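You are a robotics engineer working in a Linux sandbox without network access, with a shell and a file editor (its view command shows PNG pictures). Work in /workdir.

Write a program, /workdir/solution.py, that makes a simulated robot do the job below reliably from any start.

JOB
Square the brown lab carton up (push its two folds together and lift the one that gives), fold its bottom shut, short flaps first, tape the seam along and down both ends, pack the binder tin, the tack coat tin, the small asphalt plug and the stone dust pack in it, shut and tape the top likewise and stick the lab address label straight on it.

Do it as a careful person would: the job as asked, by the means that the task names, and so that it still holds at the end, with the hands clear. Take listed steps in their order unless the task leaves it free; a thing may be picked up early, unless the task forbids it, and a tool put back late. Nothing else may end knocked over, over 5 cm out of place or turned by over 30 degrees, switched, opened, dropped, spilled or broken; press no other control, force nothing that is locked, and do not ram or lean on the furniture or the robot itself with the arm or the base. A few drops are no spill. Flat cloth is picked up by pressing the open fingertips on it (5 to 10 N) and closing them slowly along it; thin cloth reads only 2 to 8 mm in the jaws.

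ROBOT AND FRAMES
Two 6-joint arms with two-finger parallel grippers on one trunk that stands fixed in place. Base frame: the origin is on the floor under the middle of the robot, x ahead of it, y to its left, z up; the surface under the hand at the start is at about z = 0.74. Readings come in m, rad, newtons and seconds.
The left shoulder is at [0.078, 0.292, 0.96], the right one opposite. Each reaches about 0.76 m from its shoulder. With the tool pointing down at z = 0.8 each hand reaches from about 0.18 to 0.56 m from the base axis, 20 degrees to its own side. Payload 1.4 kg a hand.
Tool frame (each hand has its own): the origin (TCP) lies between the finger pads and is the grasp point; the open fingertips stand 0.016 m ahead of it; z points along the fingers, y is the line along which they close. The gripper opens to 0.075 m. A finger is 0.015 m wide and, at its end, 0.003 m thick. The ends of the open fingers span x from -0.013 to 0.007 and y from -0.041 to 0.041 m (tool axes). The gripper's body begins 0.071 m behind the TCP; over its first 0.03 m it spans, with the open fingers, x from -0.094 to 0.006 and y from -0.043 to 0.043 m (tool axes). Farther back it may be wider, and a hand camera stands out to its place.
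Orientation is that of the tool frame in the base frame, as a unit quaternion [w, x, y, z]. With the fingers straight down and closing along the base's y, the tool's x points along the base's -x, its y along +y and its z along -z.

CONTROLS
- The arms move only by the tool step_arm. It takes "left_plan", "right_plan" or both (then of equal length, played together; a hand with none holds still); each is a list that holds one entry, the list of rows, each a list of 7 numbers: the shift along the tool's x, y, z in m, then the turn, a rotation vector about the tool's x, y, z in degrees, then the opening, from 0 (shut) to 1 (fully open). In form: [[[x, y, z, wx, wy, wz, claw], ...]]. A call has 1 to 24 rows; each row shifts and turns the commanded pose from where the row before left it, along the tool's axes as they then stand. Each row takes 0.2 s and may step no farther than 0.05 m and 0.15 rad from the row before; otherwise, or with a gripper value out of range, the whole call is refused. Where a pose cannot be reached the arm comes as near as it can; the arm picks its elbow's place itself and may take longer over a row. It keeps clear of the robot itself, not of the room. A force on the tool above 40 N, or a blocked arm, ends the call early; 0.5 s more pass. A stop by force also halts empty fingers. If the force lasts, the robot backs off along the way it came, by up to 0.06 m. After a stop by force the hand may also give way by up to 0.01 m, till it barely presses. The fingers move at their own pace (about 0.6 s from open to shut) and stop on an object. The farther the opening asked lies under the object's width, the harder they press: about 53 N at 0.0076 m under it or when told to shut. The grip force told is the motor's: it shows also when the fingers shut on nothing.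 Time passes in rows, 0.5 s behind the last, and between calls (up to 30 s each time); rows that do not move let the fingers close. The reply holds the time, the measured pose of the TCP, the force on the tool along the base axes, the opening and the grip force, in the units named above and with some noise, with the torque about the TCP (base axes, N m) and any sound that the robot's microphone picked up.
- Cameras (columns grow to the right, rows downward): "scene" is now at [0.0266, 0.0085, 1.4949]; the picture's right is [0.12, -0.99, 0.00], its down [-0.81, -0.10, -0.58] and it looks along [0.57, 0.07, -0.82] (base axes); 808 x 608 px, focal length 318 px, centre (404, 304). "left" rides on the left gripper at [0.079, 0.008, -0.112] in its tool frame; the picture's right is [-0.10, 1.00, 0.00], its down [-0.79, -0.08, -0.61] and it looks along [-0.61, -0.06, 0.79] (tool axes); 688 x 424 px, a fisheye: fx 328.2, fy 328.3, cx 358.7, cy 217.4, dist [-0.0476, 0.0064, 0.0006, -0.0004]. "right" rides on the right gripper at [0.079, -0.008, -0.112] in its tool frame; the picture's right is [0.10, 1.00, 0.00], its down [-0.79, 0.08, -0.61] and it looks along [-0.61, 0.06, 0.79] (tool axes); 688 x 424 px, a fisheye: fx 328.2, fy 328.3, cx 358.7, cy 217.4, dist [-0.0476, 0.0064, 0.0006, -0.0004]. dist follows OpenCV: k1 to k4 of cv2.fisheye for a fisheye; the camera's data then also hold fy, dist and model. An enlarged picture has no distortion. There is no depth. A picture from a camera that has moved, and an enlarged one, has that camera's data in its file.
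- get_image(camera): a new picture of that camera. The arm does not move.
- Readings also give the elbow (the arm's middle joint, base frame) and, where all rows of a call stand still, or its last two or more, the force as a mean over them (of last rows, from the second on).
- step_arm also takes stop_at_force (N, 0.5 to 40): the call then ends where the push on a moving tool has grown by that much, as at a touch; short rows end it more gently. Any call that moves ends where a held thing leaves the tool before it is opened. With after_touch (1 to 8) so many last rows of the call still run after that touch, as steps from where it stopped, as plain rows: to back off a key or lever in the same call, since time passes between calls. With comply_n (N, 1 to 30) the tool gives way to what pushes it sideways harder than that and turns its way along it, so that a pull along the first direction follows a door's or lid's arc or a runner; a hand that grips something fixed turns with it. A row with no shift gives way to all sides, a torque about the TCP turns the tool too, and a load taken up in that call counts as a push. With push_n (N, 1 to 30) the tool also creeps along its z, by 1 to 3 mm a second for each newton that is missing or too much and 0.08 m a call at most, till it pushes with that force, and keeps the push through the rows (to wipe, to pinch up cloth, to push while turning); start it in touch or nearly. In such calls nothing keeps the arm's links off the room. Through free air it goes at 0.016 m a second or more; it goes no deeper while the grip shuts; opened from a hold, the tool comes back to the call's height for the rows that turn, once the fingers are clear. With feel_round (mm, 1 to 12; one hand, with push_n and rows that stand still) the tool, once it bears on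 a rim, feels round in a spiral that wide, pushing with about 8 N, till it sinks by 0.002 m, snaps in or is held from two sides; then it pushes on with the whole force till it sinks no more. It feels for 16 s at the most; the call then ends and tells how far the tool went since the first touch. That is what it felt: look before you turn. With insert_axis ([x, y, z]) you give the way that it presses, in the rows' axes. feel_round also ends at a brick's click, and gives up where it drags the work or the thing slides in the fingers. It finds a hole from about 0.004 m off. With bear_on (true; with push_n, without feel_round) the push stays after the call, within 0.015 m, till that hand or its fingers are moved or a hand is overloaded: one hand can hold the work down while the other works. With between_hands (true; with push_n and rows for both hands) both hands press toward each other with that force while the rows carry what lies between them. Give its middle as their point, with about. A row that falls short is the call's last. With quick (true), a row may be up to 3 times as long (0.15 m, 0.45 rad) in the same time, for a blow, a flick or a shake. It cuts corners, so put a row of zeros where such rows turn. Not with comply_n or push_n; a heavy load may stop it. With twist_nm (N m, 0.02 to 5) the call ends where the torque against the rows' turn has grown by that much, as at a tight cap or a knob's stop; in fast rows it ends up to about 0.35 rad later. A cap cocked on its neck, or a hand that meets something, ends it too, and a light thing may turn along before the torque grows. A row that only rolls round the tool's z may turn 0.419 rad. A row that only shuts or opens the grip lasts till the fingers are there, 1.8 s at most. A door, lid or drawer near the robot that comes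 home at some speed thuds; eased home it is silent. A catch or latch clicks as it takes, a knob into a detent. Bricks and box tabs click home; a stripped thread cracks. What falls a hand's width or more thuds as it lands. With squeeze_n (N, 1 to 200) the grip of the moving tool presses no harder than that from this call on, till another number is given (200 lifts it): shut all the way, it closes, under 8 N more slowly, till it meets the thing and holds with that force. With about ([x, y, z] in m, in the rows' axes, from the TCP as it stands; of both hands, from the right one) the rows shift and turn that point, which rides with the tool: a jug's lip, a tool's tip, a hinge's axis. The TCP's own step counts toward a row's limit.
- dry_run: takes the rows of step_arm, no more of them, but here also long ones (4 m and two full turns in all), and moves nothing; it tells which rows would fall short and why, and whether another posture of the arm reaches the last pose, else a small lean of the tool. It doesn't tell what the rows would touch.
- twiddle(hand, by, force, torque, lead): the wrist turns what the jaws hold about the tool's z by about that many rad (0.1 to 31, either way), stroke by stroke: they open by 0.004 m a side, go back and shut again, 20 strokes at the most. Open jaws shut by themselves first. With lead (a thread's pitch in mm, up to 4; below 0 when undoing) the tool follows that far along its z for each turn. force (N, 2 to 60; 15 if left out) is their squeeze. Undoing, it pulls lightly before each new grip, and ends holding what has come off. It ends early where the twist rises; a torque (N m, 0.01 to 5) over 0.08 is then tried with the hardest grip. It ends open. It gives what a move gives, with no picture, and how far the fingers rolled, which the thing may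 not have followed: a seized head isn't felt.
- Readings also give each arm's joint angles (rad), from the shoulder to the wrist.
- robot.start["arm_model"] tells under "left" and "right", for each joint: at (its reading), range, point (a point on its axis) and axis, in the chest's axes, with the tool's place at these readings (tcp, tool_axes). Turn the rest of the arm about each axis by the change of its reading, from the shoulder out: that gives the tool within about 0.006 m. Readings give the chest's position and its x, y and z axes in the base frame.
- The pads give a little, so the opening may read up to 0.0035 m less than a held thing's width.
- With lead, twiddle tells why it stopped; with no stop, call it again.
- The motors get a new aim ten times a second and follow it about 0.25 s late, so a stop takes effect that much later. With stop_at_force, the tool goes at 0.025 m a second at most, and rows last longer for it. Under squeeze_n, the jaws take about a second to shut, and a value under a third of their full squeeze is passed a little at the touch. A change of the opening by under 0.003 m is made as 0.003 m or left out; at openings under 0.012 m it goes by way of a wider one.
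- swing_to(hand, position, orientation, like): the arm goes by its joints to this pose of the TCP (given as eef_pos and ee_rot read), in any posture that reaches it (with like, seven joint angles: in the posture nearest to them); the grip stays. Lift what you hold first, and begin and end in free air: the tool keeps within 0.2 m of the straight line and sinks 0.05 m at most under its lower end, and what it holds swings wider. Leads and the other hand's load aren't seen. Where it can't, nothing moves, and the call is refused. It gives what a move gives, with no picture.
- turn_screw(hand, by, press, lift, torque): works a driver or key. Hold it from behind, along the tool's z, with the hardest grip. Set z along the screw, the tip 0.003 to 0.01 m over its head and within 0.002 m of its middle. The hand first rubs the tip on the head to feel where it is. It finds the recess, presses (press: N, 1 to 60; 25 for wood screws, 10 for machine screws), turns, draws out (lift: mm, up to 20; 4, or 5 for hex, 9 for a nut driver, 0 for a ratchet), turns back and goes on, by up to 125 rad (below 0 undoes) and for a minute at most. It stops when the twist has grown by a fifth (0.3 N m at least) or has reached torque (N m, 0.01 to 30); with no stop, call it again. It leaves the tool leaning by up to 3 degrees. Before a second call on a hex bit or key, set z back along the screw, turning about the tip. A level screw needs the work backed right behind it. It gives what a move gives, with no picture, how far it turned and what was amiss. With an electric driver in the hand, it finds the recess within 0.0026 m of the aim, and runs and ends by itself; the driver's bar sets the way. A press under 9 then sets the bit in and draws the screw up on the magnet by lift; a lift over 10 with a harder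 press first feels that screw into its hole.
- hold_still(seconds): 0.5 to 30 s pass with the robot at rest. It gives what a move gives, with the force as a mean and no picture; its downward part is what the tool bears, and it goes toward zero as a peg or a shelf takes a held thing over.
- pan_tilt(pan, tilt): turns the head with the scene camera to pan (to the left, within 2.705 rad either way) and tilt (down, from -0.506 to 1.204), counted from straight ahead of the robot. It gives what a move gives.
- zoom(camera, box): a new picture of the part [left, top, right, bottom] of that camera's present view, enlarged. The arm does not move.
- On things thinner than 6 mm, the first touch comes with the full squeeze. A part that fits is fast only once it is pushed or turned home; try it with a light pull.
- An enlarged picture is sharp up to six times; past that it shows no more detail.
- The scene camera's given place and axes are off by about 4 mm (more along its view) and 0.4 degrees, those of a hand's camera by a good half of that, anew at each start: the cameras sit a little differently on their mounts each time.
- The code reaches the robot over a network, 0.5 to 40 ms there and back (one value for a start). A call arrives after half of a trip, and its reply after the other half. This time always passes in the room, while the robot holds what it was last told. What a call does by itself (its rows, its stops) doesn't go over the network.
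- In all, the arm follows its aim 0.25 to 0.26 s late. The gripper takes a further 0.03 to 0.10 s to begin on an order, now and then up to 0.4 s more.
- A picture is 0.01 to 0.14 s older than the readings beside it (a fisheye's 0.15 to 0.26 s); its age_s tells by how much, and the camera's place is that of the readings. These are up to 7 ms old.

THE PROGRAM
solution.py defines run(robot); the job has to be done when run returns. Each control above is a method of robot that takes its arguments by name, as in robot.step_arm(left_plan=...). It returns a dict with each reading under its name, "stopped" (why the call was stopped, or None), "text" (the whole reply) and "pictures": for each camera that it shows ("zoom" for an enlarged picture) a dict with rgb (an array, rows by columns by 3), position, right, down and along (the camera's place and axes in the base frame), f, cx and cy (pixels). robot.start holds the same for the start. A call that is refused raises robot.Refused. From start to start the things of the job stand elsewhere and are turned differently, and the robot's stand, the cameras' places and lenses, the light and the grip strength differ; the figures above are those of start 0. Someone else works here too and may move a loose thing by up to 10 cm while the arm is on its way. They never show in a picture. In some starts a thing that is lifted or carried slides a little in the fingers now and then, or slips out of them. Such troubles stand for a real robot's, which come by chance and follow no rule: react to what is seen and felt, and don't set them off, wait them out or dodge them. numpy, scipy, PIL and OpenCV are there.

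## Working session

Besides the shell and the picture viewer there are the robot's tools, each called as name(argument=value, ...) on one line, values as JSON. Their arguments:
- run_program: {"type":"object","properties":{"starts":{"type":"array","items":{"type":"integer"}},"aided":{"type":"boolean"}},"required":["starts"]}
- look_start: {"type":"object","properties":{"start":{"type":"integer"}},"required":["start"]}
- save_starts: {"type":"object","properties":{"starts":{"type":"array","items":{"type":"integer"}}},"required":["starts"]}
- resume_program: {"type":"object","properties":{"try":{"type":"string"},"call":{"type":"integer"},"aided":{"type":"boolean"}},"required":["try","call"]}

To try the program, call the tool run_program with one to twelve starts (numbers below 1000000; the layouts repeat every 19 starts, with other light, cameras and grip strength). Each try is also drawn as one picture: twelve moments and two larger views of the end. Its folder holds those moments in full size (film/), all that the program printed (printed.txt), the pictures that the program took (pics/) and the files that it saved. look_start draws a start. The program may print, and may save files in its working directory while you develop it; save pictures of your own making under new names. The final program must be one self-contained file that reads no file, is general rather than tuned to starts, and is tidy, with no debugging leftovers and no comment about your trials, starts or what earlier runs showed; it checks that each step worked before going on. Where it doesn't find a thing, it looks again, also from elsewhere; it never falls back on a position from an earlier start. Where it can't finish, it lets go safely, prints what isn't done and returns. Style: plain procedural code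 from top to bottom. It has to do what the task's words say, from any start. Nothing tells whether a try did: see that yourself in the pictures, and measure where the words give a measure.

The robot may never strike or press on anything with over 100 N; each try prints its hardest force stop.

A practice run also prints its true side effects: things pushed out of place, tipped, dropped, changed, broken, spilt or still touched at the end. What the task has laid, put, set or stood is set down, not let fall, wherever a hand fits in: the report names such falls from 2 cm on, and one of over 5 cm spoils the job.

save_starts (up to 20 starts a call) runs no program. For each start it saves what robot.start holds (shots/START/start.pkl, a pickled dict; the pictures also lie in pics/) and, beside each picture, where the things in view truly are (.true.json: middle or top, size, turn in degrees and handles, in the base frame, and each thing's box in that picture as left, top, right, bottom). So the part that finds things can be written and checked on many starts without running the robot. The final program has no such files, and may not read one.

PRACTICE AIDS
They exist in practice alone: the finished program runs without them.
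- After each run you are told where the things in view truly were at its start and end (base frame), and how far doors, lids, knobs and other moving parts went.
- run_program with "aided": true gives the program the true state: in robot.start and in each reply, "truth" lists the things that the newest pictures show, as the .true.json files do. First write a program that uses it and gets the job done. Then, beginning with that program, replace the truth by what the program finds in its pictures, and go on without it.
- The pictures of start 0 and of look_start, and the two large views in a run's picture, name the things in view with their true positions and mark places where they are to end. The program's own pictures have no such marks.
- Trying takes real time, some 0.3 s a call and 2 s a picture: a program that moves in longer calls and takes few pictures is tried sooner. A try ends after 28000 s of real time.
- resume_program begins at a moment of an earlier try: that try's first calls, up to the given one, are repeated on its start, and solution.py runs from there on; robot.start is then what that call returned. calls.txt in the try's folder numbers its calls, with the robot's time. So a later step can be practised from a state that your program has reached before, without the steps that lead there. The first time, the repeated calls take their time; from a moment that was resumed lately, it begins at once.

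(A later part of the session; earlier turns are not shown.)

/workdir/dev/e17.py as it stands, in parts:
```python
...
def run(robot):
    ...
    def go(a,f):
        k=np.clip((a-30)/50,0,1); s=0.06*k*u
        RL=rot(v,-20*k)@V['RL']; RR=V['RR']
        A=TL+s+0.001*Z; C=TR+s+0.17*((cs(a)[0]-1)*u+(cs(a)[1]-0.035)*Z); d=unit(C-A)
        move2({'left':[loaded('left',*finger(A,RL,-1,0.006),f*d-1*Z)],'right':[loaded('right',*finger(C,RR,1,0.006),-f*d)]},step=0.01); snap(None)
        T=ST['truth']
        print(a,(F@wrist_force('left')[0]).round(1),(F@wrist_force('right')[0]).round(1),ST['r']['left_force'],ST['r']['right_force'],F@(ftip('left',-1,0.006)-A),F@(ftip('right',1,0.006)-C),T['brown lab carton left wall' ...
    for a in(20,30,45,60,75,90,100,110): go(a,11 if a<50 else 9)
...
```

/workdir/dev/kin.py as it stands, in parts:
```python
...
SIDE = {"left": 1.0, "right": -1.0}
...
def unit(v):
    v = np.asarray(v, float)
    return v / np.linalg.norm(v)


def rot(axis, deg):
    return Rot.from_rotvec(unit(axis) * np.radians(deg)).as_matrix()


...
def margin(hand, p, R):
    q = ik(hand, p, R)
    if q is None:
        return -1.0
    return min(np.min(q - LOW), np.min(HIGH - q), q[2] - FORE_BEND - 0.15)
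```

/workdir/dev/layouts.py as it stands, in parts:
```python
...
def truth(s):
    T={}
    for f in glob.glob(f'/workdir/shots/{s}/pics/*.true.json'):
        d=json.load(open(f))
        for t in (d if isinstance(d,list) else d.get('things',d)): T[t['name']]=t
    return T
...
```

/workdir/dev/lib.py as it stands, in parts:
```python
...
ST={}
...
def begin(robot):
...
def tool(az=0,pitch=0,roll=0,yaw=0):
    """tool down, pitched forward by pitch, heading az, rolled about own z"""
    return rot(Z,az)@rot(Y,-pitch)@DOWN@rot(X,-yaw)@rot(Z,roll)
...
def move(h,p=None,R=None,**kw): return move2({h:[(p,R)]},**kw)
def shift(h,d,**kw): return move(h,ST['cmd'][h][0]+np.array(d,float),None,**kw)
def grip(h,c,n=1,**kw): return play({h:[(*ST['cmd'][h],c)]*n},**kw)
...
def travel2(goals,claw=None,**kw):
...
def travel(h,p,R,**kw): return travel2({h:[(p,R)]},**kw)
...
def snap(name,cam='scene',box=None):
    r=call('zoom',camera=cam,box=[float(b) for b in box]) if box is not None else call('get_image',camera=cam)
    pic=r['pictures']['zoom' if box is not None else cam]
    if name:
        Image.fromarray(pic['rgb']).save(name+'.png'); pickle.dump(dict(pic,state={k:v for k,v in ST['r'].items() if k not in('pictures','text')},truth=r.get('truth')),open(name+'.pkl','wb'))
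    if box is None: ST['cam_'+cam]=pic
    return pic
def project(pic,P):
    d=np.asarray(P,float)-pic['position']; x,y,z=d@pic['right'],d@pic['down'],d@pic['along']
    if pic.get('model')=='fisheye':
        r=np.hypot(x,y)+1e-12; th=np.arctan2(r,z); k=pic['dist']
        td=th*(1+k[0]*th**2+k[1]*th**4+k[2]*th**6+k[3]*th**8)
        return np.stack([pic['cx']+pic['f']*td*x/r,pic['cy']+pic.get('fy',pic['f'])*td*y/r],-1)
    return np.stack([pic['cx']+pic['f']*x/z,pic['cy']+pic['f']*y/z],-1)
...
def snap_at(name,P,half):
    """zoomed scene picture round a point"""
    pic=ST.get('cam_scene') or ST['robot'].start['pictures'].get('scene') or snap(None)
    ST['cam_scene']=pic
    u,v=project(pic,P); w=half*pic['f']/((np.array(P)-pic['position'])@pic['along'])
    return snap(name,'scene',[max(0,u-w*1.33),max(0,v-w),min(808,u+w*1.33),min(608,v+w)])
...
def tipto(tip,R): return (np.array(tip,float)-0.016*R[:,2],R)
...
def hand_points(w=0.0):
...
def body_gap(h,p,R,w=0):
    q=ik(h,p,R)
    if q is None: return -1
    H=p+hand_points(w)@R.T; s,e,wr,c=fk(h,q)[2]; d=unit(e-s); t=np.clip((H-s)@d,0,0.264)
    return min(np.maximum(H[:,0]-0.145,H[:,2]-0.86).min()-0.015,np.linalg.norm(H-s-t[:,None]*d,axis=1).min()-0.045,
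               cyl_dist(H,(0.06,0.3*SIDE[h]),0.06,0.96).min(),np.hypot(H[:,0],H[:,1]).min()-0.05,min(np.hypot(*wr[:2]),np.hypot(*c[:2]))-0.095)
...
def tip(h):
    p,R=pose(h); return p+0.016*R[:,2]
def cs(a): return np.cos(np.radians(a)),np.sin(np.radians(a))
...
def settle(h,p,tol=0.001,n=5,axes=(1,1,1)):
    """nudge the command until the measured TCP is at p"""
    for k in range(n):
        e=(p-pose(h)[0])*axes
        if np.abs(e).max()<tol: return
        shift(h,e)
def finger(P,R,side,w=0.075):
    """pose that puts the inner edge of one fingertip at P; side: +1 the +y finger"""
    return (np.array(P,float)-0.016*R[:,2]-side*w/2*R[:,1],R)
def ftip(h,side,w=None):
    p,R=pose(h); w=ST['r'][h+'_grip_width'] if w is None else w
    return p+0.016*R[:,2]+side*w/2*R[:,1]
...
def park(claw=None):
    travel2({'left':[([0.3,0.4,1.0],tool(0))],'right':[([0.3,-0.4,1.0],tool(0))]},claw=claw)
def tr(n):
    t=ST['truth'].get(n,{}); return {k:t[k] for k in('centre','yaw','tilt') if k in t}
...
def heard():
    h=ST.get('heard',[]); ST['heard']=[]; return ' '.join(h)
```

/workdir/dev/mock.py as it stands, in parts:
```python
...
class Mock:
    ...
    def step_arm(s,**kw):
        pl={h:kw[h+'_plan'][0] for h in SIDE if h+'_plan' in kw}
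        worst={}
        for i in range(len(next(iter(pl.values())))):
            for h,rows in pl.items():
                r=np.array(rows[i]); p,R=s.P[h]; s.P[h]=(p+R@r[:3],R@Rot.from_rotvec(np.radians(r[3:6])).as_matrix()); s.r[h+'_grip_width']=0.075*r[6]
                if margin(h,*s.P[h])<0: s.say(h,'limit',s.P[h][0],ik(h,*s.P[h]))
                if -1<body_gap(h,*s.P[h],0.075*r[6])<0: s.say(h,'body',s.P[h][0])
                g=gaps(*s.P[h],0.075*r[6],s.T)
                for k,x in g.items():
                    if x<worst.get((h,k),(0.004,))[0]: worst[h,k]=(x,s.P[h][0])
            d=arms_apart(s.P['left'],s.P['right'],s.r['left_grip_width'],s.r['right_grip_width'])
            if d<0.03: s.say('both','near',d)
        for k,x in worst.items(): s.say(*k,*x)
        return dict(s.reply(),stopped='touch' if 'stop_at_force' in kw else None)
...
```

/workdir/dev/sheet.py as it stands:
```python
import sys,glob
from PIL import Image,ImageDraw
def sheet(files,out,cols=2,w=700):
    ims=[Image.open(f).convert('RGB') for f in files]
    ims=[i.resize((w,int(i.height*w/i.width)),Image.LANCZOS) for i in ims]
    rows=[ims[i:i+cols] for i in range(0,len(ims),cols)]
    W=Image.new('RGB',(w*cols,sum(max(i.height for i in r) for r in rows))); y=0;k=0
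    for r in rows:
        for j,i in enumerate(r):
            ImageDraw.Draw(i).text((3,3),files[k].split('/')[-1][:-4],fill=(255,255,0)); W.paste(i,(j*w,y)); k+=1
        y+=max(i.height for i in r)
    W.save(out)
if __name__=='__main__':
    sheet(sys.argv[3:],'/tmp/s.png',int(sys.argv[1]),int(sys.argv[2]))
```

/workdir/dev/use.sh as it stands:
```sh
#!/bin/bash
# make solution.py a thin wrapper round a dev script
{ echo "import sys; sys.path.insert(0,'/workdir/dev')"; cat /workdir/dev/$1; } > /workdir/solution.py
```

View /tmp/lay.png

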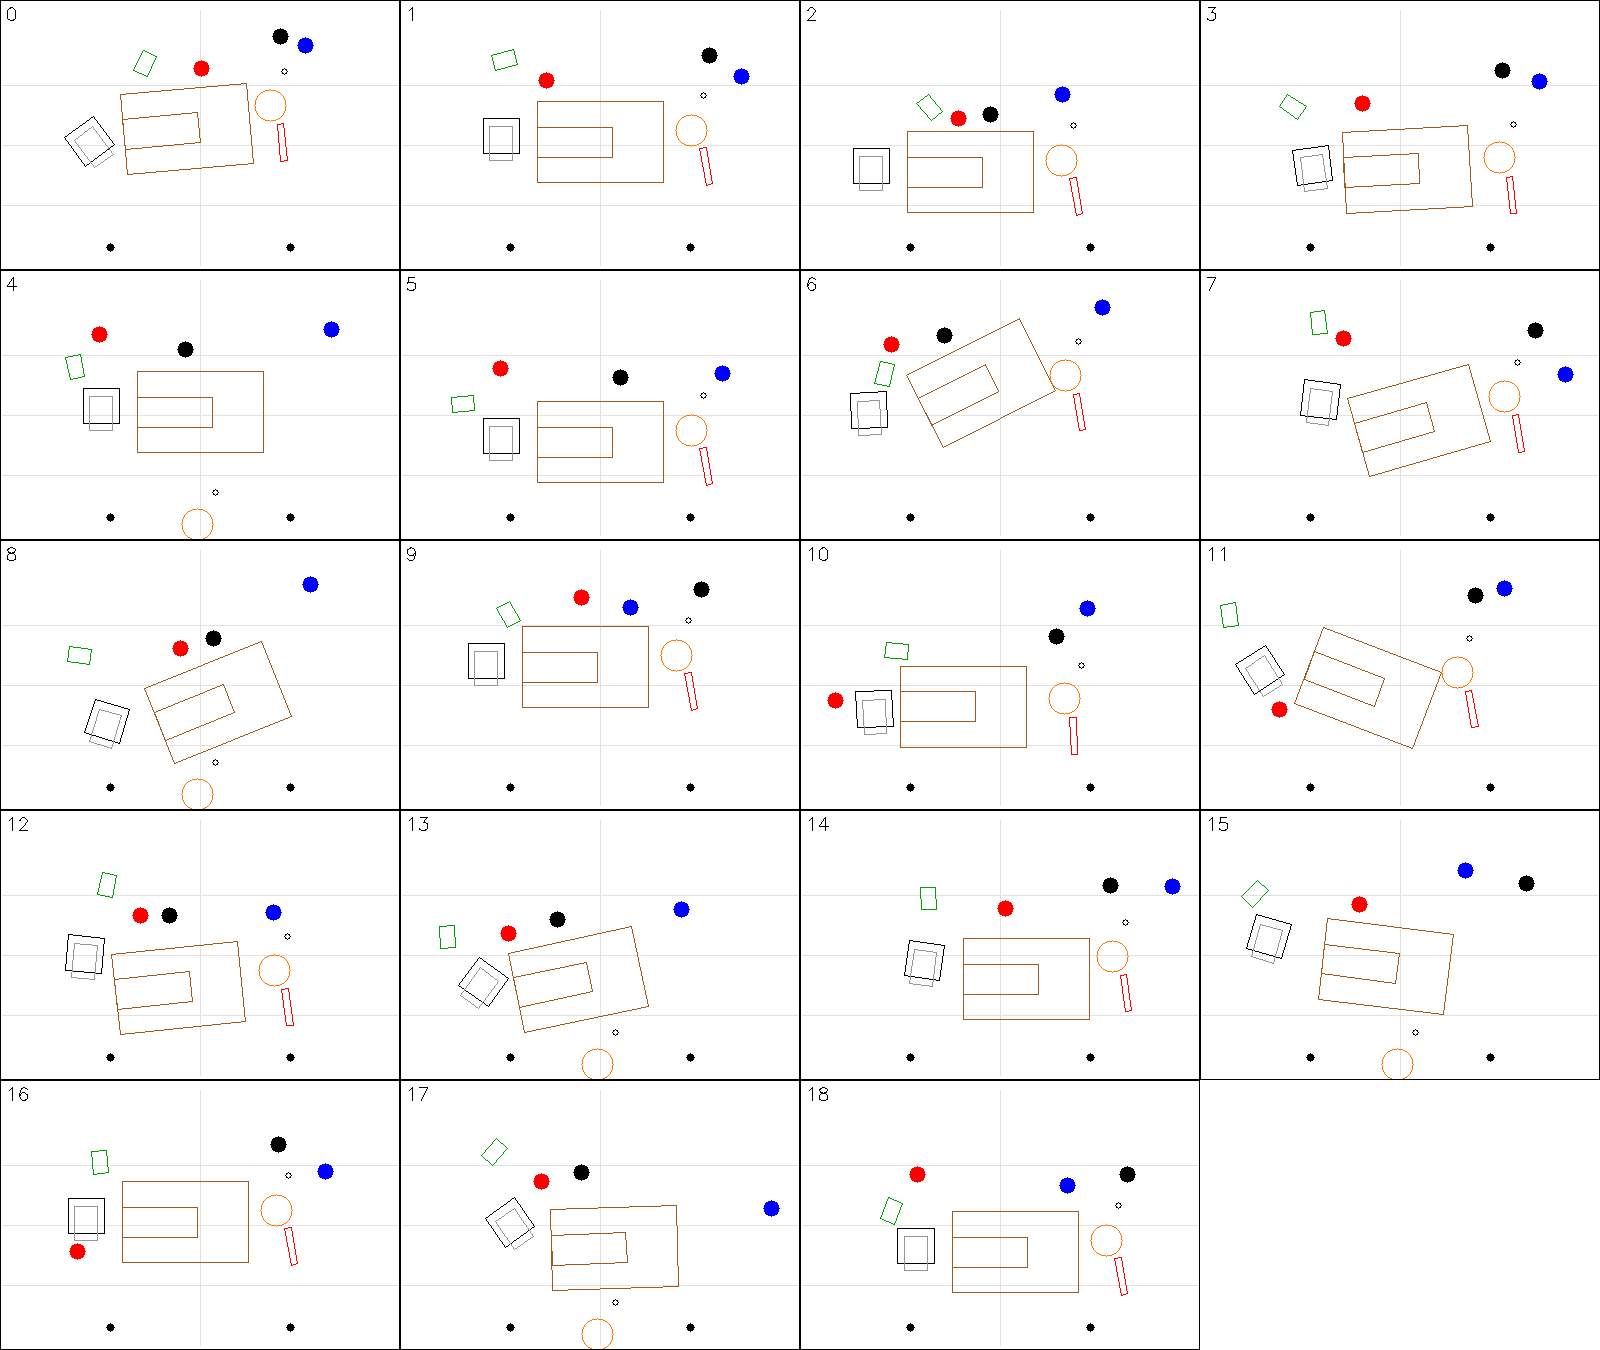

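```bash
cd /workdir/dev; cat > t2.py <<'E'
from lib import *
from layouts import truth
def pinch(T,dip,head,off,flip):
    t=T['lab address label']; c=np.array(t['centre']); a=t['yaw']; e=np.array([*cs(a),0]); f=np.cross(Z,e)
    if f[0]<0: e,f=-e,-f
    d=rot(Z,head)@f; z=cs(dip)[0]*d-cs(dip)[1]*Z; y=flip*(cs(dip)[1]*d+cs(dip)[0]*Z); R=np.column_stack([np.cross(y,z),y,z])
    return c-0.030*f+off*e,R
T=truth(9); print(T['lab address label'],T['label feeder'])
for s in range(19):
    T=truth(s); o=''
    for h in SIDE:
      for dip in(0,15,30,45,60):
        ok=[]
        for head in(-60,-30,0,30,60,90):
          for flip in(1,-1):
            p,R=pinch(T,dip,head,0,flip)
            if margin(h,p,R)>0.05 and body_gap(h,p,R,0.02)>0 and (p+hand_points(0.02)@R.T)[:,2].min()>0.745: ok.append('%d%s'%(head,'+' if flip>0 else '-'))
        if ok: o+=' |%s%d: '%(h[0],dip)+','.join(ok)
    print(s,T['lab address label']['centre'][:2],T['lab address label']['yaw'],o)
E
python3 t2.py; ls ../runs/00[2-9]*/*.png | head -40
```

```text
{'name': 'lab address label', 'centre': [0.455, 0.38, 0.815], 'size': [0.076, 0.114, 0.0], 'yaw': -90.0, 'tilt': 0, 'foot_top_z': [0.814, 0.816], 'box': [434, 152, 505, 233]} {'name': 'label feeder', 'centre': [0.481, 0.38, 0.777], 'size': [0.12, 0.118, 0.075], 'yaw': -90.0, 'tilt': 0, 'foot_top_z': [0.74, 0.815], 'box': [410, 149, 514, 248]}
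0 [0.392, 0.354] -53.0  |l15: 0+,30+,60- |l30: -60-,0+,30+,60+ |l45: -60-,-30+,-30-,0+,30+,60+,90+ |l60: -60-,-30+,-30-,0+,30+,60+,90+ |r0: 0+,30+,30-,60- |r15: 0+,30+,30-,60- |r30: 0+,30+,30-,60-
1 [0.405, 0.33] -90.0  |l15: -60-,-30-,60+,90+ |l30: -60-,-30-,0-,30+,60+,90+ |l45: -60-,-30-,0+,0-,30+,30-,60+,90+ |l60: -60-,-30-,0+,0-,30+,30-,60+,90+ |r0: 30+,60+,60-,90+,90- |r15: 30+,60+,60-,90+,90- |r30: 30+,60+,60-,90- |r45: 90-
2 [0.305, 0.43] -90.0  |l0: 90- |l15: 90+ |l30: 90+ |l45: -60-,-30-,0-,60+,90+ |l60: -60-,-30-,0-,30+,60+,90+ |r15: 90-
3 [0.306, 0.287] -82.0  |l15: 90- |l30: 90+,90- |l45: -60-,30+,60+,90+ |l60: -60-,-30-,0+,30+,60+,90+ |r0: 90+,90- |r15: 90+,90- |r30: 90+,90- |r45: 60+,90+,90- |r60: 60+
4 [0.405, 0.33] -90.0  |l15: -60-,-30-,60+,90+ |l30: -60-,-30-,0-,30+,60+,90+ |l45: -60-,-30-,0+,0-,30+,30-,60+,90+ |l60: -60-,-30-,0+,0-,30+,30-,60+,90+ |r0: 30+,60+,60-,90+,90- |r15: 30+,60+,60-,90+,90- |r30: 30+,60+,60-,90- |r45: 90-
5 [0.305, 0.33] -90.0  |l0: 90- |l15: 90+,90- |l30: 90+ |l45: -60-,-30-,30+,60+,90+ |l60: -60-,-30-,0+,0-,30+,60+,90+ |r0: 90+,90- |r15: 90+,90- |r30: 90+,90- |r45: 60+,90+,90-
6 [0.39, 0.436] -88.0  |l15: -60-,-30-,60+,90+ |l30: -60-,-30-,0+,0-,30+,30-,60+,90+ |l45: -60-,-30-,0+,0-,30+,30-,60+,90+ |l60: -60-,-30-,0+,0-,30+,30-,60+,90+
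7 [0.426, 0.268] -97.0  |l15: -60-,-30-,60+ |l30: -60-,-30-,0+,0-,30+,30-,60+,90+ |l45: -60-,-30-,0+,0-,30+,30-,60+,90+ |l60: -60-,-30-,0+,0-,30+,30-,60+,90+ |r0: 0+,30+,30-,60+,60-,90+,90- |r15: 30+,30-,60+,60-,90+,90- |r30: 30+,30-,60+,60-,90+,90- |r45: 60+,60-,90+,90-
8 [0.254, 0.316] -107.0  |l45: -60- |l60: -60- |r45: 90+ |r60: 90+
9 [0.455, 0.38] -90.0  |l15: -60-,-30+,-30-,60+,90+ |l30: -60-,-30-,0+,0-,30+,30-,60+,90+ |l45: -60-,-30-,0+,0-,30+,30-,60+,90+ |l60: -60-,-30-,0+,0-,30+,30-,60+,90+
10 [0.294, 0.417] -88.0  |l0: 90- |l15: 90+ |l30: 90+ |l45: -60-,-30-,60+,90+ |l60: -60-,-30-,0+,0-,30+,60+,90+ |r0: 90- |r15: 90- |r30: 90-
11 [0.429, 0.453] -57.0  |l15: -60-,30+,60+ |l30: -60-,-30+,-30-,0+,0-,30+,60+ |l45: -60-,-30+,-30-,0+,0-,30+,60+,90+ |l60: -60-,-30+,-30-,0+,0-,30+,60+,90+
12 [0.377, 0.385] -95.0  |l15: -60-,-30-,60+,90+ |l30: -60-,-30-,0-,60+,90+ |l45: -60-,-30-,0+,0-,30+,30-,60+,90+ |l60: -60-,-30-,0+,0-,30+,30-,60+,90+ |r0: 60+,90- |r15: 60+,90- |r30: 60+,90-
13 [0.289, 0.402] -126.0  |l30: -60+ |l45: -60+,-60-,-30-,0-,90+ |l60: -60-,-30-,0-,30-,60+,90+
14 [0.357, 0.256] -98.0  |l0: -60+ |l15: -60-,60+,90- |l30: -60-,-30-,30+,60+,90+ |l45: -60-,-30-,30+,60+,90+ |l60: -60-,-30-,0+,0-,30+,60+,90+ |r0: 60+,90+,90- |r15: 60+,90+,90- |r30: 60+,90+,90- |r45: 60+,60-,90+,90- |r60: 60+,60-,90+,90-
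15 [0.438, 0.444] -106.0  |l15: -30-,0-,90+ |l30: -30-,0-,30+,30-,60+,60-,90+ |l45: -60-,-30-,0-,30+,30-,60+,60-,90+ |l60: -60-,-30-,0-,30+,30-,60+,60-,90+
16 [0.405, 0.38] -90.0  |l15: -60-,-30-,60+,90+ |l30: -60-,-30-,0-,30+,60+,90+ |l45: -60-,-30-,0+,0-,30+,30-,60+,90+ |l60: -60-,-30-,0+,0-,30+,30-,60+,90+ |r0: 60+,90- |r15: 30+,60+,60-,90-
17 [0.388, 0.285] -55.0  |l15: 0+,30+ |l30: -60-,-30+,0+,30+,60+ |l45: -60+,-60-,-30+,-30-,0+,30+,60+,90- |l60: -60+,-60-,-30+,-30-,0+,30+,60+,90+ |r0: -30+,0+,30+,30-,60+,60-,90- |r15: 0+,30+,30-,60+,60- |r30: 0+,0-,30+,30-,60+,60- |r45: 0+,0-,30+,30- |r60: 0+,30+,30-
18 [0.305, 0.28] -90.0  |l15: 90+,90- |l30: 90+ |l45: -60-,-30-,30+,60+,90+ |l60: -60-,-30-,0+,0-,30+,60+,90+ |r0: 90+,90- |r15: 90+,90- |r30: 90+,90- |r45: 60+,90+,90- |r60: 60+,90+,90-
../runs/002_start0/film.png
../runs/003_start0/film.png
../runs/004_start0/feeder.png
../runs/004_start0/film.png
../runs/004_start0/gun.png
../runs/004_start0/l0.png
../runs/004_start0/l1.png
../runs/004_start0/s.png
../runs/004_start0/w0.png
../runs/004_start0/w1.png
../runs/004_start0/w2.png
../runs/004_start0/w3.png
../runs/004_start0/w4.png
../runs/004_start0/z0.png
../runs/004_start0/z1.png
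../runs/004_start0/z2.png
../runs/004_start0/z3.png
../runs/004_start0/z4.png
../runs/005_start0/film.png
../runs/005_start0/g0.png
../runs/005_start0/g1.png
../runs/005_start0/g2.png
../runs/005_start0/s.png
../runs/005_start0/t0.png
../runs/005_start0/t0l.png
../runs/005_start0/t0r.png
../runs/006_start1/a0.png
../runs/006_start1/a1.png
../runs/006_start1/b0.png
../runs/006_start1/b1.png
../runs/006_start1/b2.png
../runs/006_start1/b3.png
../runs/006_start1/b4.png
../runs/006_start1/c0.png
../runs/006_start1/c1.png
../runs/006_start1/film.png
../runs/007_start12/a1.png
../runs/007_start12/b0.png
../runs/007_start12/b1.png
../runs/007_start12/b2.png
```

```bash
cd /workdir/dev; cat >> lib.py <<'E'
def look_pose(h,target,eye_hint,dist=0.25,best=1):
    """pose whose hand camera looks at target from about the direction eye_hint"""
    out=[]; along=np.array([-0.61,-0.06*SIDE[h],0.79]); cam=np.array([0.079,0.008*SIDE[h],-0.112])
    for az in range(-90,91,15):
        for pitch in range(-15,106,15):
            for roll in range(-105,106,15):
                for yaw in(-45,-20,0,20,45):
                    R=tool(az,pitch,roll,yaw); d=R@unit(along+[0.1,0,-0.25]); s=d@unit(-np.array(eye_hint,float))
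                    if s<0.95: continue
                    p=np.array(target)-dist*d-R@cam
                    if margin(h,p,R)>0.1 and body_gap(h,p,R,0.075)>0 and (p+hand_points(0.075)@R.T)[:,2].min()>0.78: out.append((s+0.1*min(0.4,margin(h,p,R)),p,R))
    return max(out,key=lambda o:o[0])[1:]
def zoom_at(name,h,P,half=70):
    pic=snap(None,h); a,b=project(pic,P); return snap(name,h,[max(0,a-half*1.4),max(0,b-half),min(688,a+half*1.4),min(424,b+half)])
E
cat > e34.py <<'E'
from lib import *
def run(robot):
    begin(robot); T=ST['truth']; park(claw=1); snap(None); h='left'
    t=T['lab address label']; c=np.array(t['centre']); e=np.array([*cs(t['yaw']),0]); f=np.cross(Z,e); E=c-0.038*f
    travel('right',*look_pose('right',E,[0.0,-1,0.25],0.27)); zoom_at('a','right',E)
    dip=45; z=cs(dip)[0]*f-cs(dip)[1]*Z; y=-(cs(dip)[1]*f+cs(dip)[0]*Z); R=np.column_stack([np.cross(y,z),y,z])
    up=lambda P,w: finger(P,R,-1,w)
    def rep(tag,pic=None):
        r=ST['r']
        if pic: zoom_at(pic,'right',E+0.01*f+0.01*Z)
        else: snap(None,'right')
        print(tag,r['time'],ftip(h,-1).round(3),r['left_grip_width'],r['left_force'],tr('lab address label'),T['lab address label']['foot_top_z'],T['label feeder']['centre'],heard())
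    G=E+0.02*f+0.003*Z
    travel2({h:[up(G+0.1*Z-0.03*f,0.05),up(G+0.02*Z-0.02*f,0.05)]},claw=0.05/0.075); move(h,*up(G,0.05),step=0.005); settle(h,up(G,0.05)[0]); rep('at','b'); snap('b2','left')
    for w in(0.03,0.015): move(h,*up(G,w),claw=w/0.075); grip(h,w/0.075,n=2); rep(w,'c%d'%(w*1000))
    move(h,*up(G,0.0),claw=0); grip(h,0,n=3); rep('shut','d')
    for k in(1,2,3):
        shift(h,-0.02*f+0.007*Z,step=0.004); rep('pull','e%d'%k)
    shift(h,0.06*Z,step=0.01); rep('up'); zoom_at('f','right',tip(h)+0.02*f,90); snap('f2','left')
E
cd ..; python3 dev/mock.py dev/e34.py 9 | grep -E "MOCK|Error|Trace|!!"; dev/use.sh e34.py
```

```text
   MOCK call 6 both near 0.022
   MOCK call 7 both near 0.005
   MOCK call 7 left feeder 0.003 [0.408  0.38   0.8116]
   MOCK call 7 left label 0.002 [0.408  0.38   0.8116]
   MOCK call 11 both near 0.002
   MOCK call 11 left feeder 0.003 [0.4151 0.38   0.8187]
   MOCK call 11 left label -0.0 [0.4151 0.38   0.8187]
   MOCK call 12 both near 0.002
   MOCK call 12 left feeder 0.003 [0.4151 0.38   0.8187]
   MOCK call 12 left label -0.0 [0.4151 0.38   0.8187]
   MOCK call 15 both near 0.003
   MOCK call 15 left feeder -0.004 [0.4204 0.38   0.824 ]
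   MOCK call 15 left label -0.0 [0.4204 0.38   0.824 ]
   MOCK call 16 both near 0.003
   MOCK call 16 left feeder -0.004 [0.4204 0.38   0.824 ]
   MOCK call 16 left label -0.0 [0.4204 0.38   0.824 ]
   MOCK call 19 both near 0.003
   MOCK call 19 left feeder 0.001 [0.4257 0.38   0.8293]
   MOCK call 19 left label -0.0 [0.4257 0.38   0.8293]
   MOCK call 20 both near 0.003
   MOCK call 20 left feeder 0.001 [0.4257 0.38   0.8293]
   MOCK call 20 left label -0.0 [0.4257 0.38   0.8293]
   MOCK call 23 both near 0.003
   MOCK call 23 left feeder 0.003 [0.4224 0.38   0.8305]
   MOCK call 23 left label 0.001 [0.4224 0.38   0.8305]
   MOCK call 26 both near 0.004
   MOCK call 29 both near 0.017
```

```bash
cd /workdir/runs/004_start0; python3 ../../dev/sheet.py 3 600 feeder.png l0.png l1.png
```

```text
(no output)
```

View /tmp/s.png

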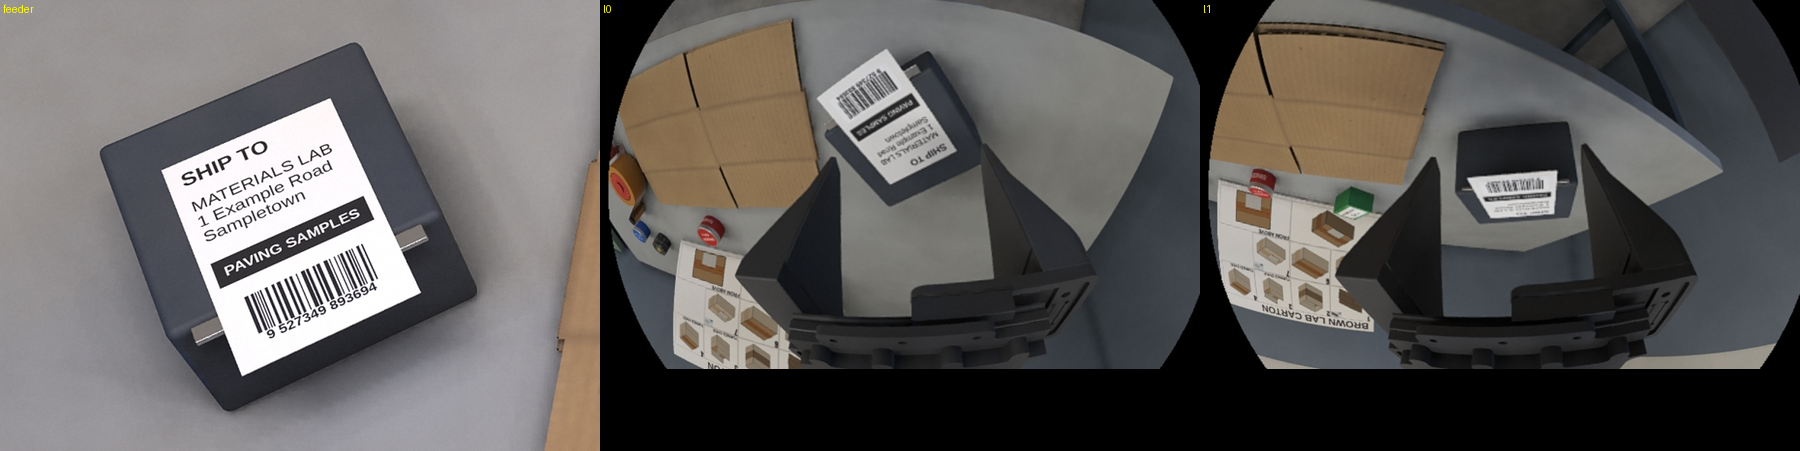

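```bash
cd /workdir; sed -i "s/E=c-0.038\*f/E=c-0.057*f/; s/\[0.0,-1,0.25\],0.27/[0.15,-1,0.25],0.36/; s/E+0.01\*f+0.01\*Z)/E+0.02*f+0.01*Z,55)/" dev/e34.py; python3 dev/mock.py dev/e34.py 9 | grep -E "MOCK|Error|Trace|!!" | grep -v label; dev/use.sh e34.py
```

```text
(no output)
```

run_program(starts=[9], aided=true)

```text
start 9: the program ran to its end; ended at 32 s after 38 calls; force stops 0; side effects: lc label is still touched; picture: runs/067_start9/film.png
truly, at the start (base frame, m): binder tin middle [0.692, 0.063, 0.758], turned -178.0 degrees; brown lab carton inside top [0.415, 0.135, 0.828], turned -90.0 degrees; tack coat tin middle [0.658, -0.103, 0.758], turned 163.0 degrees; small asphalt plug middle [0.718, -0.337, 0.759], turned -10.0 degrees; stone dust pack middle [0.635, 0.306, 0.757], turned -151.0 degrees; lab address label middle [0.455, 0.38, 0.815], turned -90.0 degrees; brown lab carton back bottom flap middle [0.366, -0.035, 0.752], turned to 0.0 degrees (shut 90.0, open 0.0); brown lab carton back wall middle [0.46, -0.035, 0.752], turned to 178.0 degrees (shut 90.0, open 0.0); brown lab carton left bottom flap middle [0.37, 0.175, 0.749], turned to 0.0 degrees (shut 90.0, open 0.0); brown lab carton front bottom flap middle [0.366, 0.135, 0.742], turned to 0.0 degrees (shut 90.0, open 0.0); brown lab carton left wall middle [0.46, 0.175, 0.749], turned to 2.0 degrees (shut 90.0, open 0.0); label feeder middle [0.481, 0.38, 0.777], turned -90.0 degrees; brown lab carton back top flap middle [0.554, -0.035, 0.752], turned to 0.0 degrees (shut 90.0, open 0.0); red tape gun middle [0.466, -0.271, 0.769], turned 10.0 degrees; brown lab carton left top flap middle [0.55, 0.175, 0.749], turned to 0.0 degrees (shut 90.0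, open 0.0); brown lab carton front top flap middle [0.554, 0.135, 0.742], turned to 0.0 degrees (shut 90.0, open 0.0)
truly, at the end (base frame, m): brown lab carton middle [0.46, 0.135, 0.742], turned -90.0 degrees; binder tin middle [0.692, 0.063, 0.758], turned -178.0 degrees; brown lab carton inside top [0.415, 0.135, 0.828], turned -90.0 degrees; tack coat tin middle [0.658, -0.103, 0.758], turned 163.0 degrees; small asphalt plug middle [0.718, -0.337, 0.759], turned -10.0 degrees; stone dust pack middle [0.635, 0.306, 0.757], turned -151.0 degrees; lab address label middle [0.384, 0.379, 0.86], turned -87.0 degrees; brown lab carton left wall middle [0.46, 0.175, 0.749], turned to 2.0 degrees (shut 90.0, open 0.0); brown lab carton left bottom flap middle [0.37, 0.175, 0.749], turned to 0.0 degrees (shut 90.0, open 0.0); brown lab carton left top flap middle [0.55, 0.175, 0.749], turned to 0.0 degrees (shut 90.0, open 0.0); brown lab carton front bottom flap middle [0.366, 0.135, 0.742], turned to 0.0 degrees (shut 90.0, open 0.0); brown lab carton front top flap middle [0.554, 0.135, 0.742], turned to 0.0 degrees (shut 90.0, open 0.0); label feeder middle [0.481, 0.38, 0.777], turned -90.0 degrees; brown lab carton back wall middle [0.46, -0.035, 0.752], turned to 178.0 degrees (shut 90.0, open 0.0); brown lab carton back bottom flap middle [0.366, -0.035, 0.752], turned to 0.0 degrees (shut 90.0, open 0.0); brown lab carton back top flap middle [0.554, -0.035, 0.752], turned to 0.0 degrees (shut 90.0, open 0.0)
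truly, parts that move: brown lab carton back bottom flap turns from 90 (shut) to 0 (open) degrees: 0 at the start, 0 to 0 on the way, 0 at the end; brown lab carton back wall turns from 90 (shut) to 0 (open) degrees: 178 at the start, 178 to 178 on the way, 178 at the end; brown lab carton left bottom flap turns from 90 (shut) to 0 (open) degrees: 0 at the start, 0 to 0 on the way, 0 at the end; brown lab carton front bottom flap turns from 90 (shut) to 0 (open) degrees: 0 at the start, 0 to 0 on the way, 0 at the end; brown lab carton left wall turns from 90 (shut) to 0 (open) degrees: 2 at the start, 2 to 2 on the way, 2 at the end; brown lab carton back top flap turns from 90 (shut) to 0 (open) degrees: 0 at the start, 0 to 0 on the way, 0 at the end; brown lab carton left top flap turns from 90 (shut) to 0 (open) degrees: 0 at the start, 0 to 0 on the way, 0 at the end; brown lab carton front top flap turns from 90 (shut) to 0 (open) degrees: 0 at the start, 0 to 0 on the way, 0 at the end
at 16.0 [0.418 0.38  0.818] 0.0499 [-1.4, -0.3, -0.3] {'centre': [0.455, 0.38, 0.815], 'yaw': -90.0, 'tilt': 0} [0.814, 0.816] [0.481, 0.38, 0.777] 
0.03 18.3 [0.416 0.379 0.816] 0.0299 [-0.8, 0.6, -2.2] {'centre': [0.455, 0.38, 0.815], 'yaw': -90.0, 'tilt': 0} [0.814, 0.816] [0.481, 0.38, 0.777] 
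0.015 20.9 [0.416 0.38  0.816] 0.0151 [-0.4, 0.6, -2.0] {'centre': [0.455, 0.38, 0.815], 'yaw': -90.0, 'tilt': 0} [0.815, 0.816] [0.481, 0.38, 0.777] 
shut 23.1 [0.425 0.383 0.831] 0.0003 [-3.4, -0.5, 6.8] {'centre': [0.47, 0.385, 0.828], 'yaw': -88.0, 'tilt': 1} [0.815, 0.842] [0.481, 0.38, 0.777] 
pull 25.3 [0.407 0.383 0.832] 0.0003 [3.4, 1.0, -0.3] {'centre': [0.452, 0.384, 0.828], 'yaw': -87.0, 'tilt': 1} [0.815, 0.842] [0.481, 0.38, 0.777] 
pull 27.4 [0.379 0.381 0.833] 0.0003 [2.2, 0.8, -1.3] {'centre': [0.424, 0.383, 0.828], 'yaw': -86.0, 'tilt': 2} [0.814, 0.842] [0.481, 0.38, 0.777] 
pull 29.5 [0.36 0.38 0.84] 0.0003 [3.3, 2.1, -1.6] {'centre': [0.405, 0.382, 0.832], 'yaw': -86.0, 'tilt': 9} [0.814, 0.849] [0.481, 0.38, 0.777] 
up 31.8 [0.357 0.379 0.897] 0.0003 [-1.2, -2.7, -2.9] {'centre': [0.384, 0.379, 0.86], 'yaw': -86.0, 'tilt': 56} [0.814, 0.906] [0.481, 0.38, 0.777]
```

```bash
cd /workdir/runs/067_start9; python3 ../../dev/sheet.py 4 480 b.png c30.png c15.png d.png e1.png e2.png e3.png f.png b2.png f2.png
```

```text
(no output)
```

View /tmp/s.png

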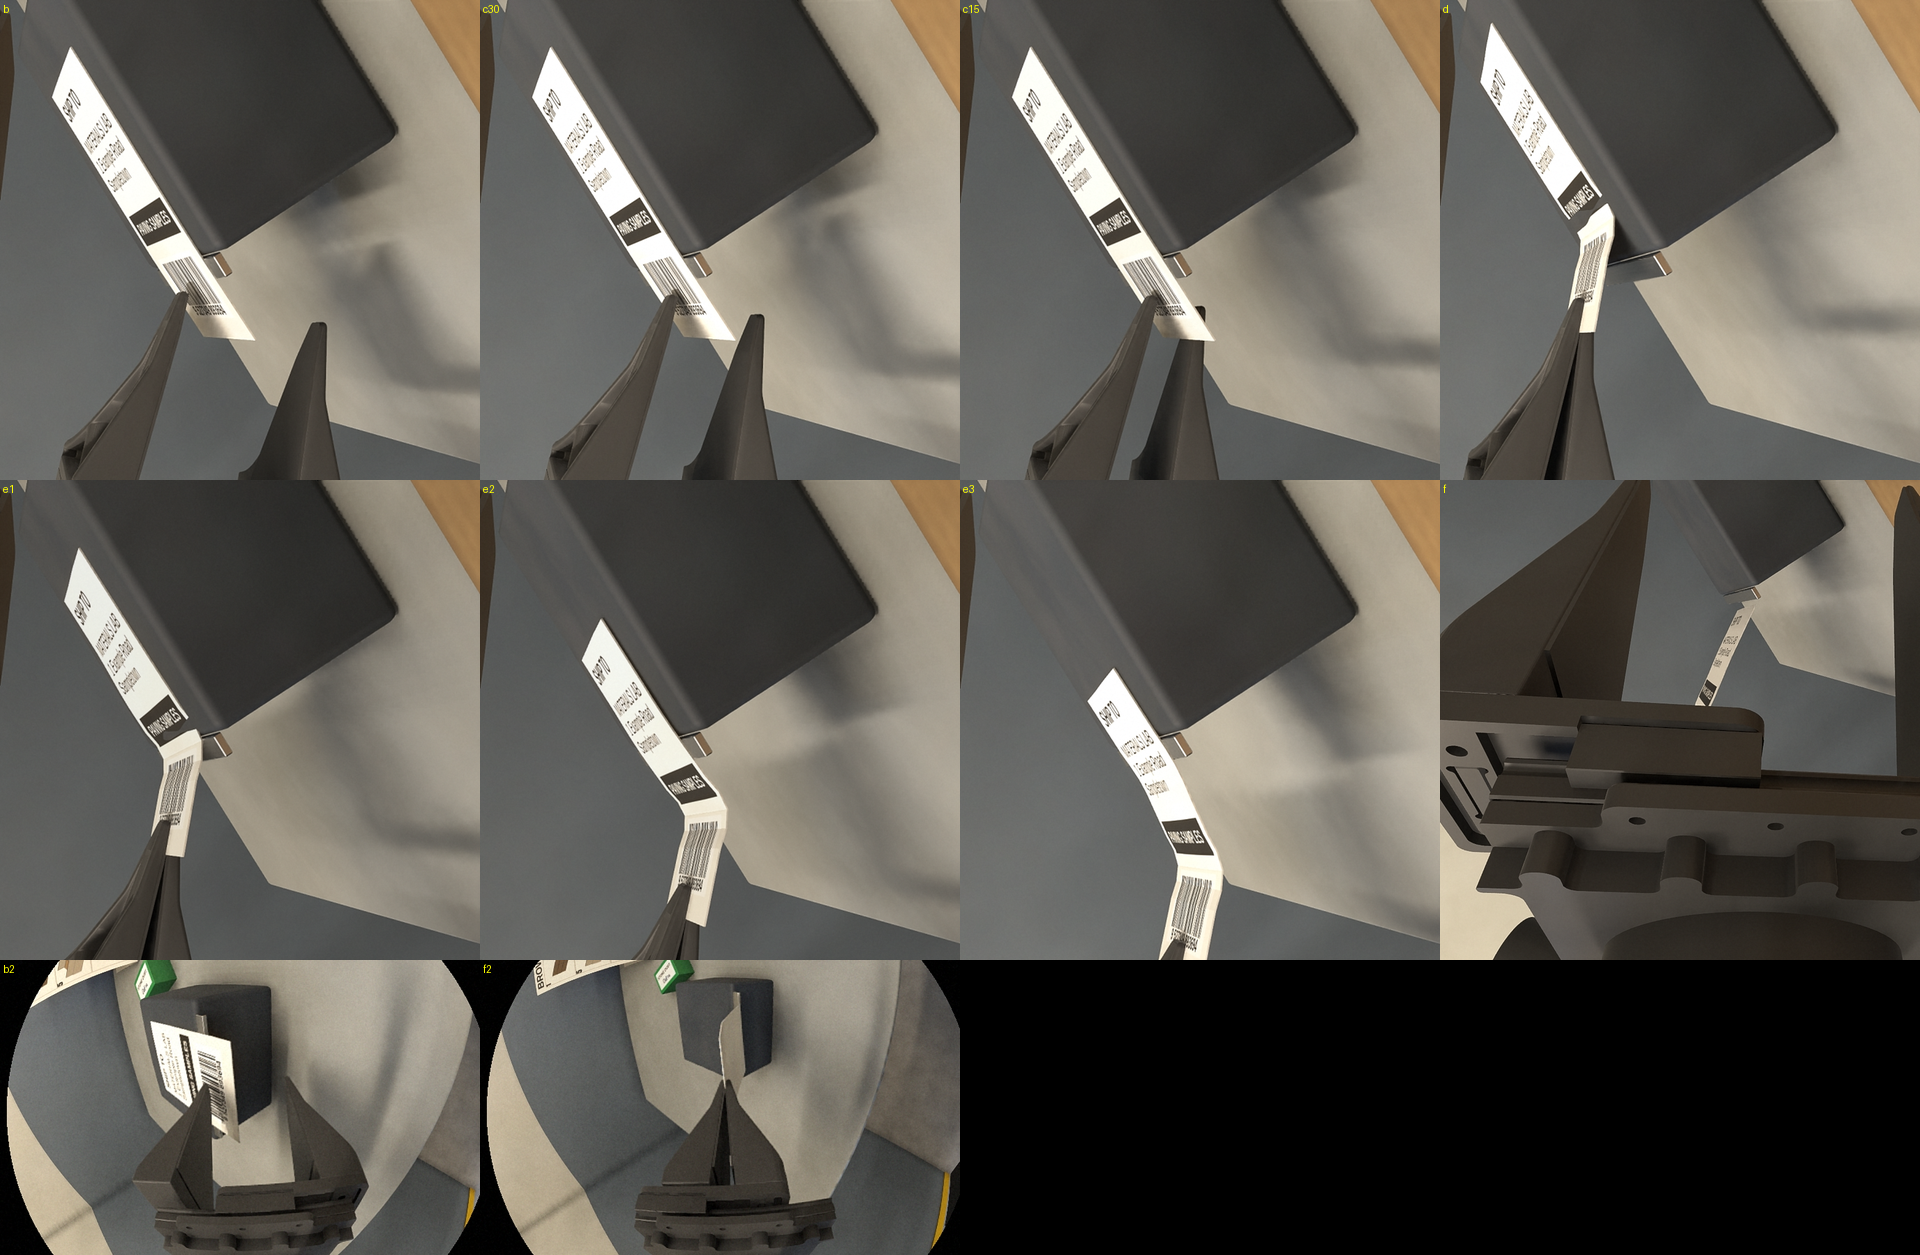

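```bash
cd /workdir
cat > dev/e35.py <<'E'
from lib import *
def run(robot):
    begin(robot); T=ST['truth']; h='left'; travel('right',[0.3,-0.4,1.0],tool(0))
    C=np.array([0.44,0.0,0.754]); f=np.array([*cs(-65),0]); e=np.cross(f,Z)
    def Rd(dip):
        z=cs(dip)[0]*f-cs(dip)[1]*Z; y=-(cs(dip)[1]*f+cs(dip)[0]*Z); return np.column_stack([np.cross(y,z),y,z])
    def rep(tag,pic=None):
        r=ST['r']
        if pic: zoom_at(pic,'right',C+0.02*Z,80)
        else: snap(None,'right')
        t=T['lab address label']; d=tip(h)-C; l=np.array(t['centre'])-C
        print(tag,r['time'],np.array([d@f,d@e,d[2]]).round(3),r['left_force'],np.array([l@f,l@e,l[2]]).round(3),t['yaw'],t['tilt'],t['foot_top_z'],heard())
    travel('right',*look_pose('right',C,[-0.5,-1,0.35],0.3))
    shift(h,0.05*Z); far=C+0.057*f
    at=lambda a,dip,r=0.094,up=0: tipto(far+r*(-cs(a)[0]*f+cs(a)[1]*Z)+up*Z,Rd(dip))
    travel(h,*at(56,45,up=0.08)); move(h,*at(56,45,up=0.015),step=0.015); rep('over','a')
    move(h,*at(56,45,up=-0.002),step=0.005); rep('touch','b')
    for a,dip in((40,40),(25,35),(12,32),(4,30)):
        move(h,*at(a,dip),step=0.006); rep(a,'c%d'%a)
    grip(h,0.2,n=3); rep('open','d')
    for k in(1,2):
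        shift(h,-0.015*f+0.003*Z,step=0.004); rep('back','e%d'%k)
    shift(h,0.06*Z-0.02*f,step=0.01); rep('up','f'); snap_at('g',C,0.1)
E
python3 dev/mock.py dev/e35.py 067_start9 31.8 | grep -E "MOCK|Error|Trace|!!" | grep -v label; dev/use.sh e35.py
```

```text
(no output)
```

resume_program(try="067_start9", call=38, aided=true)

```text
start 9: the program ran to its end; ended at 62 s after 36 calls; force stops 0; side effects: none; picture: runs/068_start9/film.png
truly, at the start (base frame, m): binder tin middle [0.692, 0.063, 0.758], turned -178.0 degrees; brown lab carton inside top [0.415, 0.135, 0.828], turned -90.0 degrees; tack coat tin middle [0.658, -0.103, 0.758], turned 163.0 degrees; small asphalt plug middle [0.718, -0.337, 0.759], turned -10.0 degrees; stone dust pack middle [0.635, 0.306, 0.757], turned -151.0 degrees; lab address label middle [0.455, 0.38, 0.815], turned -90.0 degrees; brown lab carton back bottom flap middle [0.366, -0.035, 0.752], turned to 0.0 degrees (shut 90.0, open 0.0); brown lab carton back wall middle [0.46, -0.035, 0.752], turned to 178.0 degrees (shut 90.0, open 0.0); brown lab carton left bottom flap middle [0.37, 0.175, 0.749], turned to 0.0 degrees (shut 90.0, open 0.0); brown lab carton front bottom flap middle [0.366, 0.135, 0.742], turned to 0.0 degrees (shut 90.0, open 0.0); brown lab carton left wall middle [0.46, 0.175, 0.749], turned to 2.0 degrees (shut 90.0, open 0.0); label feeder middle [0.481, 0.38, 0.777], turned -90.0 degrees; brown lab carton back top flap middle [0.554, -0.035, 0.752], turned to 0.0 degrees (shut 90.0, open 0.0); red tape gun middle [0.466, -0.271, 0.769], turned 10.0 degrees; brown lab carton left top flap middle [0.55, 0.175, 0.749], turned to 0.0 degrees (shut 90.0, open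 0.0); brown lab carton front top flap middle [0.554, 0.135, 0.742], turned to 0.0 degrees (shut 90.0, open 0.0)
truly, at the end (base frame, m): brown lab carton middle [0.45, 0.186, 0.742], turned -102.0 degrees; binder tin middle [0.692, 0.063, 0.758], turned -178.0 degrees; brown lab carton inside top [0.406, 0.195, 0.828], turned -102.0 degrees; tack coat tin middle [0.658, -0.103, 0.758], turned 163.0 degrees; small asphalt plug middle [0.718, -0.337, 0.759], turned -10.0 degrees; stone dust pack middle [0.635, 0.306, 0.757], turned -151.0 degrees; lab address label middle [0.409, 0.054, 0.754], turned -164.0 degrees; brown lab carton back wall middle [0.413, 0.02, 0.752], turned to 178.0 degrees (shut 90.0, open 0.0); brown lab carton back bottom flap middle [0.322, 0.04, 0.752], turned to 0.0 degrees (shut 90.0, open 0.0); brown lab carton right wall middle [0.405, -0.02, 0.745], turned to 2.0 degrees (shut 90.0, open 0.0); brown lab carton right bottom flap middle [0.317, 0.0, 0.745], turned to -0.0 degrees (shut 90.0, open 0.0); brown lab carton front bottom flap middle [0.358, 0.206, 0.742], turned to 0.0 degrees (shut 90.0, open 0.0); brown lab carton back top flap middle [0.505, 0.0, 0.752], turned to 0.0 degrees (shut 90.0, open 0.0); red tape gun middle [0.466, -0.271, 0.769], turned 10.0 degrees; brown lab carton left wall middle [0.458, 0.225, 0.749], turned to 2.0 degrees (shut 90.0, open 0.0); brown lab carton right top flap middle [0.493, -0.039, 0.745], turned to 0.2 degrees (shut 90.0, open 0.0)
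truly, parts that move: brown lab carton back bottom flap turns from 90 (shut) to 0 (open) degrees: 0 at the start, 0 to 0 on the way, 0 at the end; brown lab carton back wall turns from 90 (shut) to 0 (open) degrees: 178 at the start, 178 to 178 on the way, 178 at the end; brown lab carton left bottom flap turns from 90 (shut) to 0 (open) degrees: 0 at the start, 0 to 0 on the way, 0 at the end; brown lab carton front bottom flap turns from 90 (shut) to 0 (open) degrees: 0 at the start, 0 to 0 on the way, 0 at the end; brown lab carton left wall turns from 90 (shut) to 0 (open) degrees: 2 at the start, 2 to 2 on the way, 2 at the end; brown lab carton back top flap turns from 90 (shut) to 0 (open) degrees: 0 at the start, 0 to 0 on the way, 0 at the end; brown lab carton left top flap turns from 90 (shut) to 0 (open) degrees: 0 at the start, 0 to 0 on the way, 0 at the end; brown lab carton front top flap turns from 90 (shut) to 0 (open) degrees: 0 at the start, 0 to 0.2 on the way, 0.2 at the end
over 45.6 [ 0.005 -0.002  0.097] [2.4, -1.2, 2.2] [ 0.028 -0.006  0.058] -151.0 56 [0.766, 0.858] 
touch 47.3 [ 0.005 -0.002  0.08 ] [0.2, 0.0, 1.5] [ 0.03  -0.006  0.043] -151.0 52 [0.753, 0.841] 
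40 49.3 [-0.014 -0.001  0.065] [1.3, -0.4, 0.9] [ 0.02  -0.004  0.035] -152.0 40 [0.753, 0.825] 
25 51.2 [-0.028 -0.001  0.043] [1.3, -0.8, 1.4] [ 0.011 -0.006  0.024] -152.0 26 [0.753, 0.803] 
12 52.9 [-0.033 -0.002  0.022] [-1.9, 0.3, 3.0] [ 0.01  -0.007  0.014] -152.0 9 [0.753, 0.782] 
4 54.5 [-0.034 -0.002  0.013] [-1.6, 1.0, 3.2] [ 0.009 -0.007  0.009] -152.0 1 [0.753, 0.773] 
open 56.1 [-0.035 -0.001  0.009] [-0.7, -0.7, 0.4] [ 0.006 -0.005  0.004] -152.0 6 [0.753, 0.763] 
back 57.9 [-0.049 -0.001  0.01 ] [1.9, -0.4, -1.7] [-0.008 -0.002  0.004] -154.0 6 [0.753, 0.763] 
back 59.6 [-0.065 -0.001  0.012] [0.6, -1.0, -1.7] [-0.023  0.     0.005] -157.0 8 [0.753, 0.765] 
up 61.9 [-0.086 -0.001  0.073] [1.1, -1.6, -1.9] [-0.062  0.005  0.   ] -164.0 0 [0.753, 0.754]
```

```bash
cd /workdir/runs/068_start9; python3 ../../dev/sheet.py 4 480 a.png b.png c40.png c25.png c12.png c4.png d.png e1.png e2.png f.png g.png
```

```text
(no output)
```

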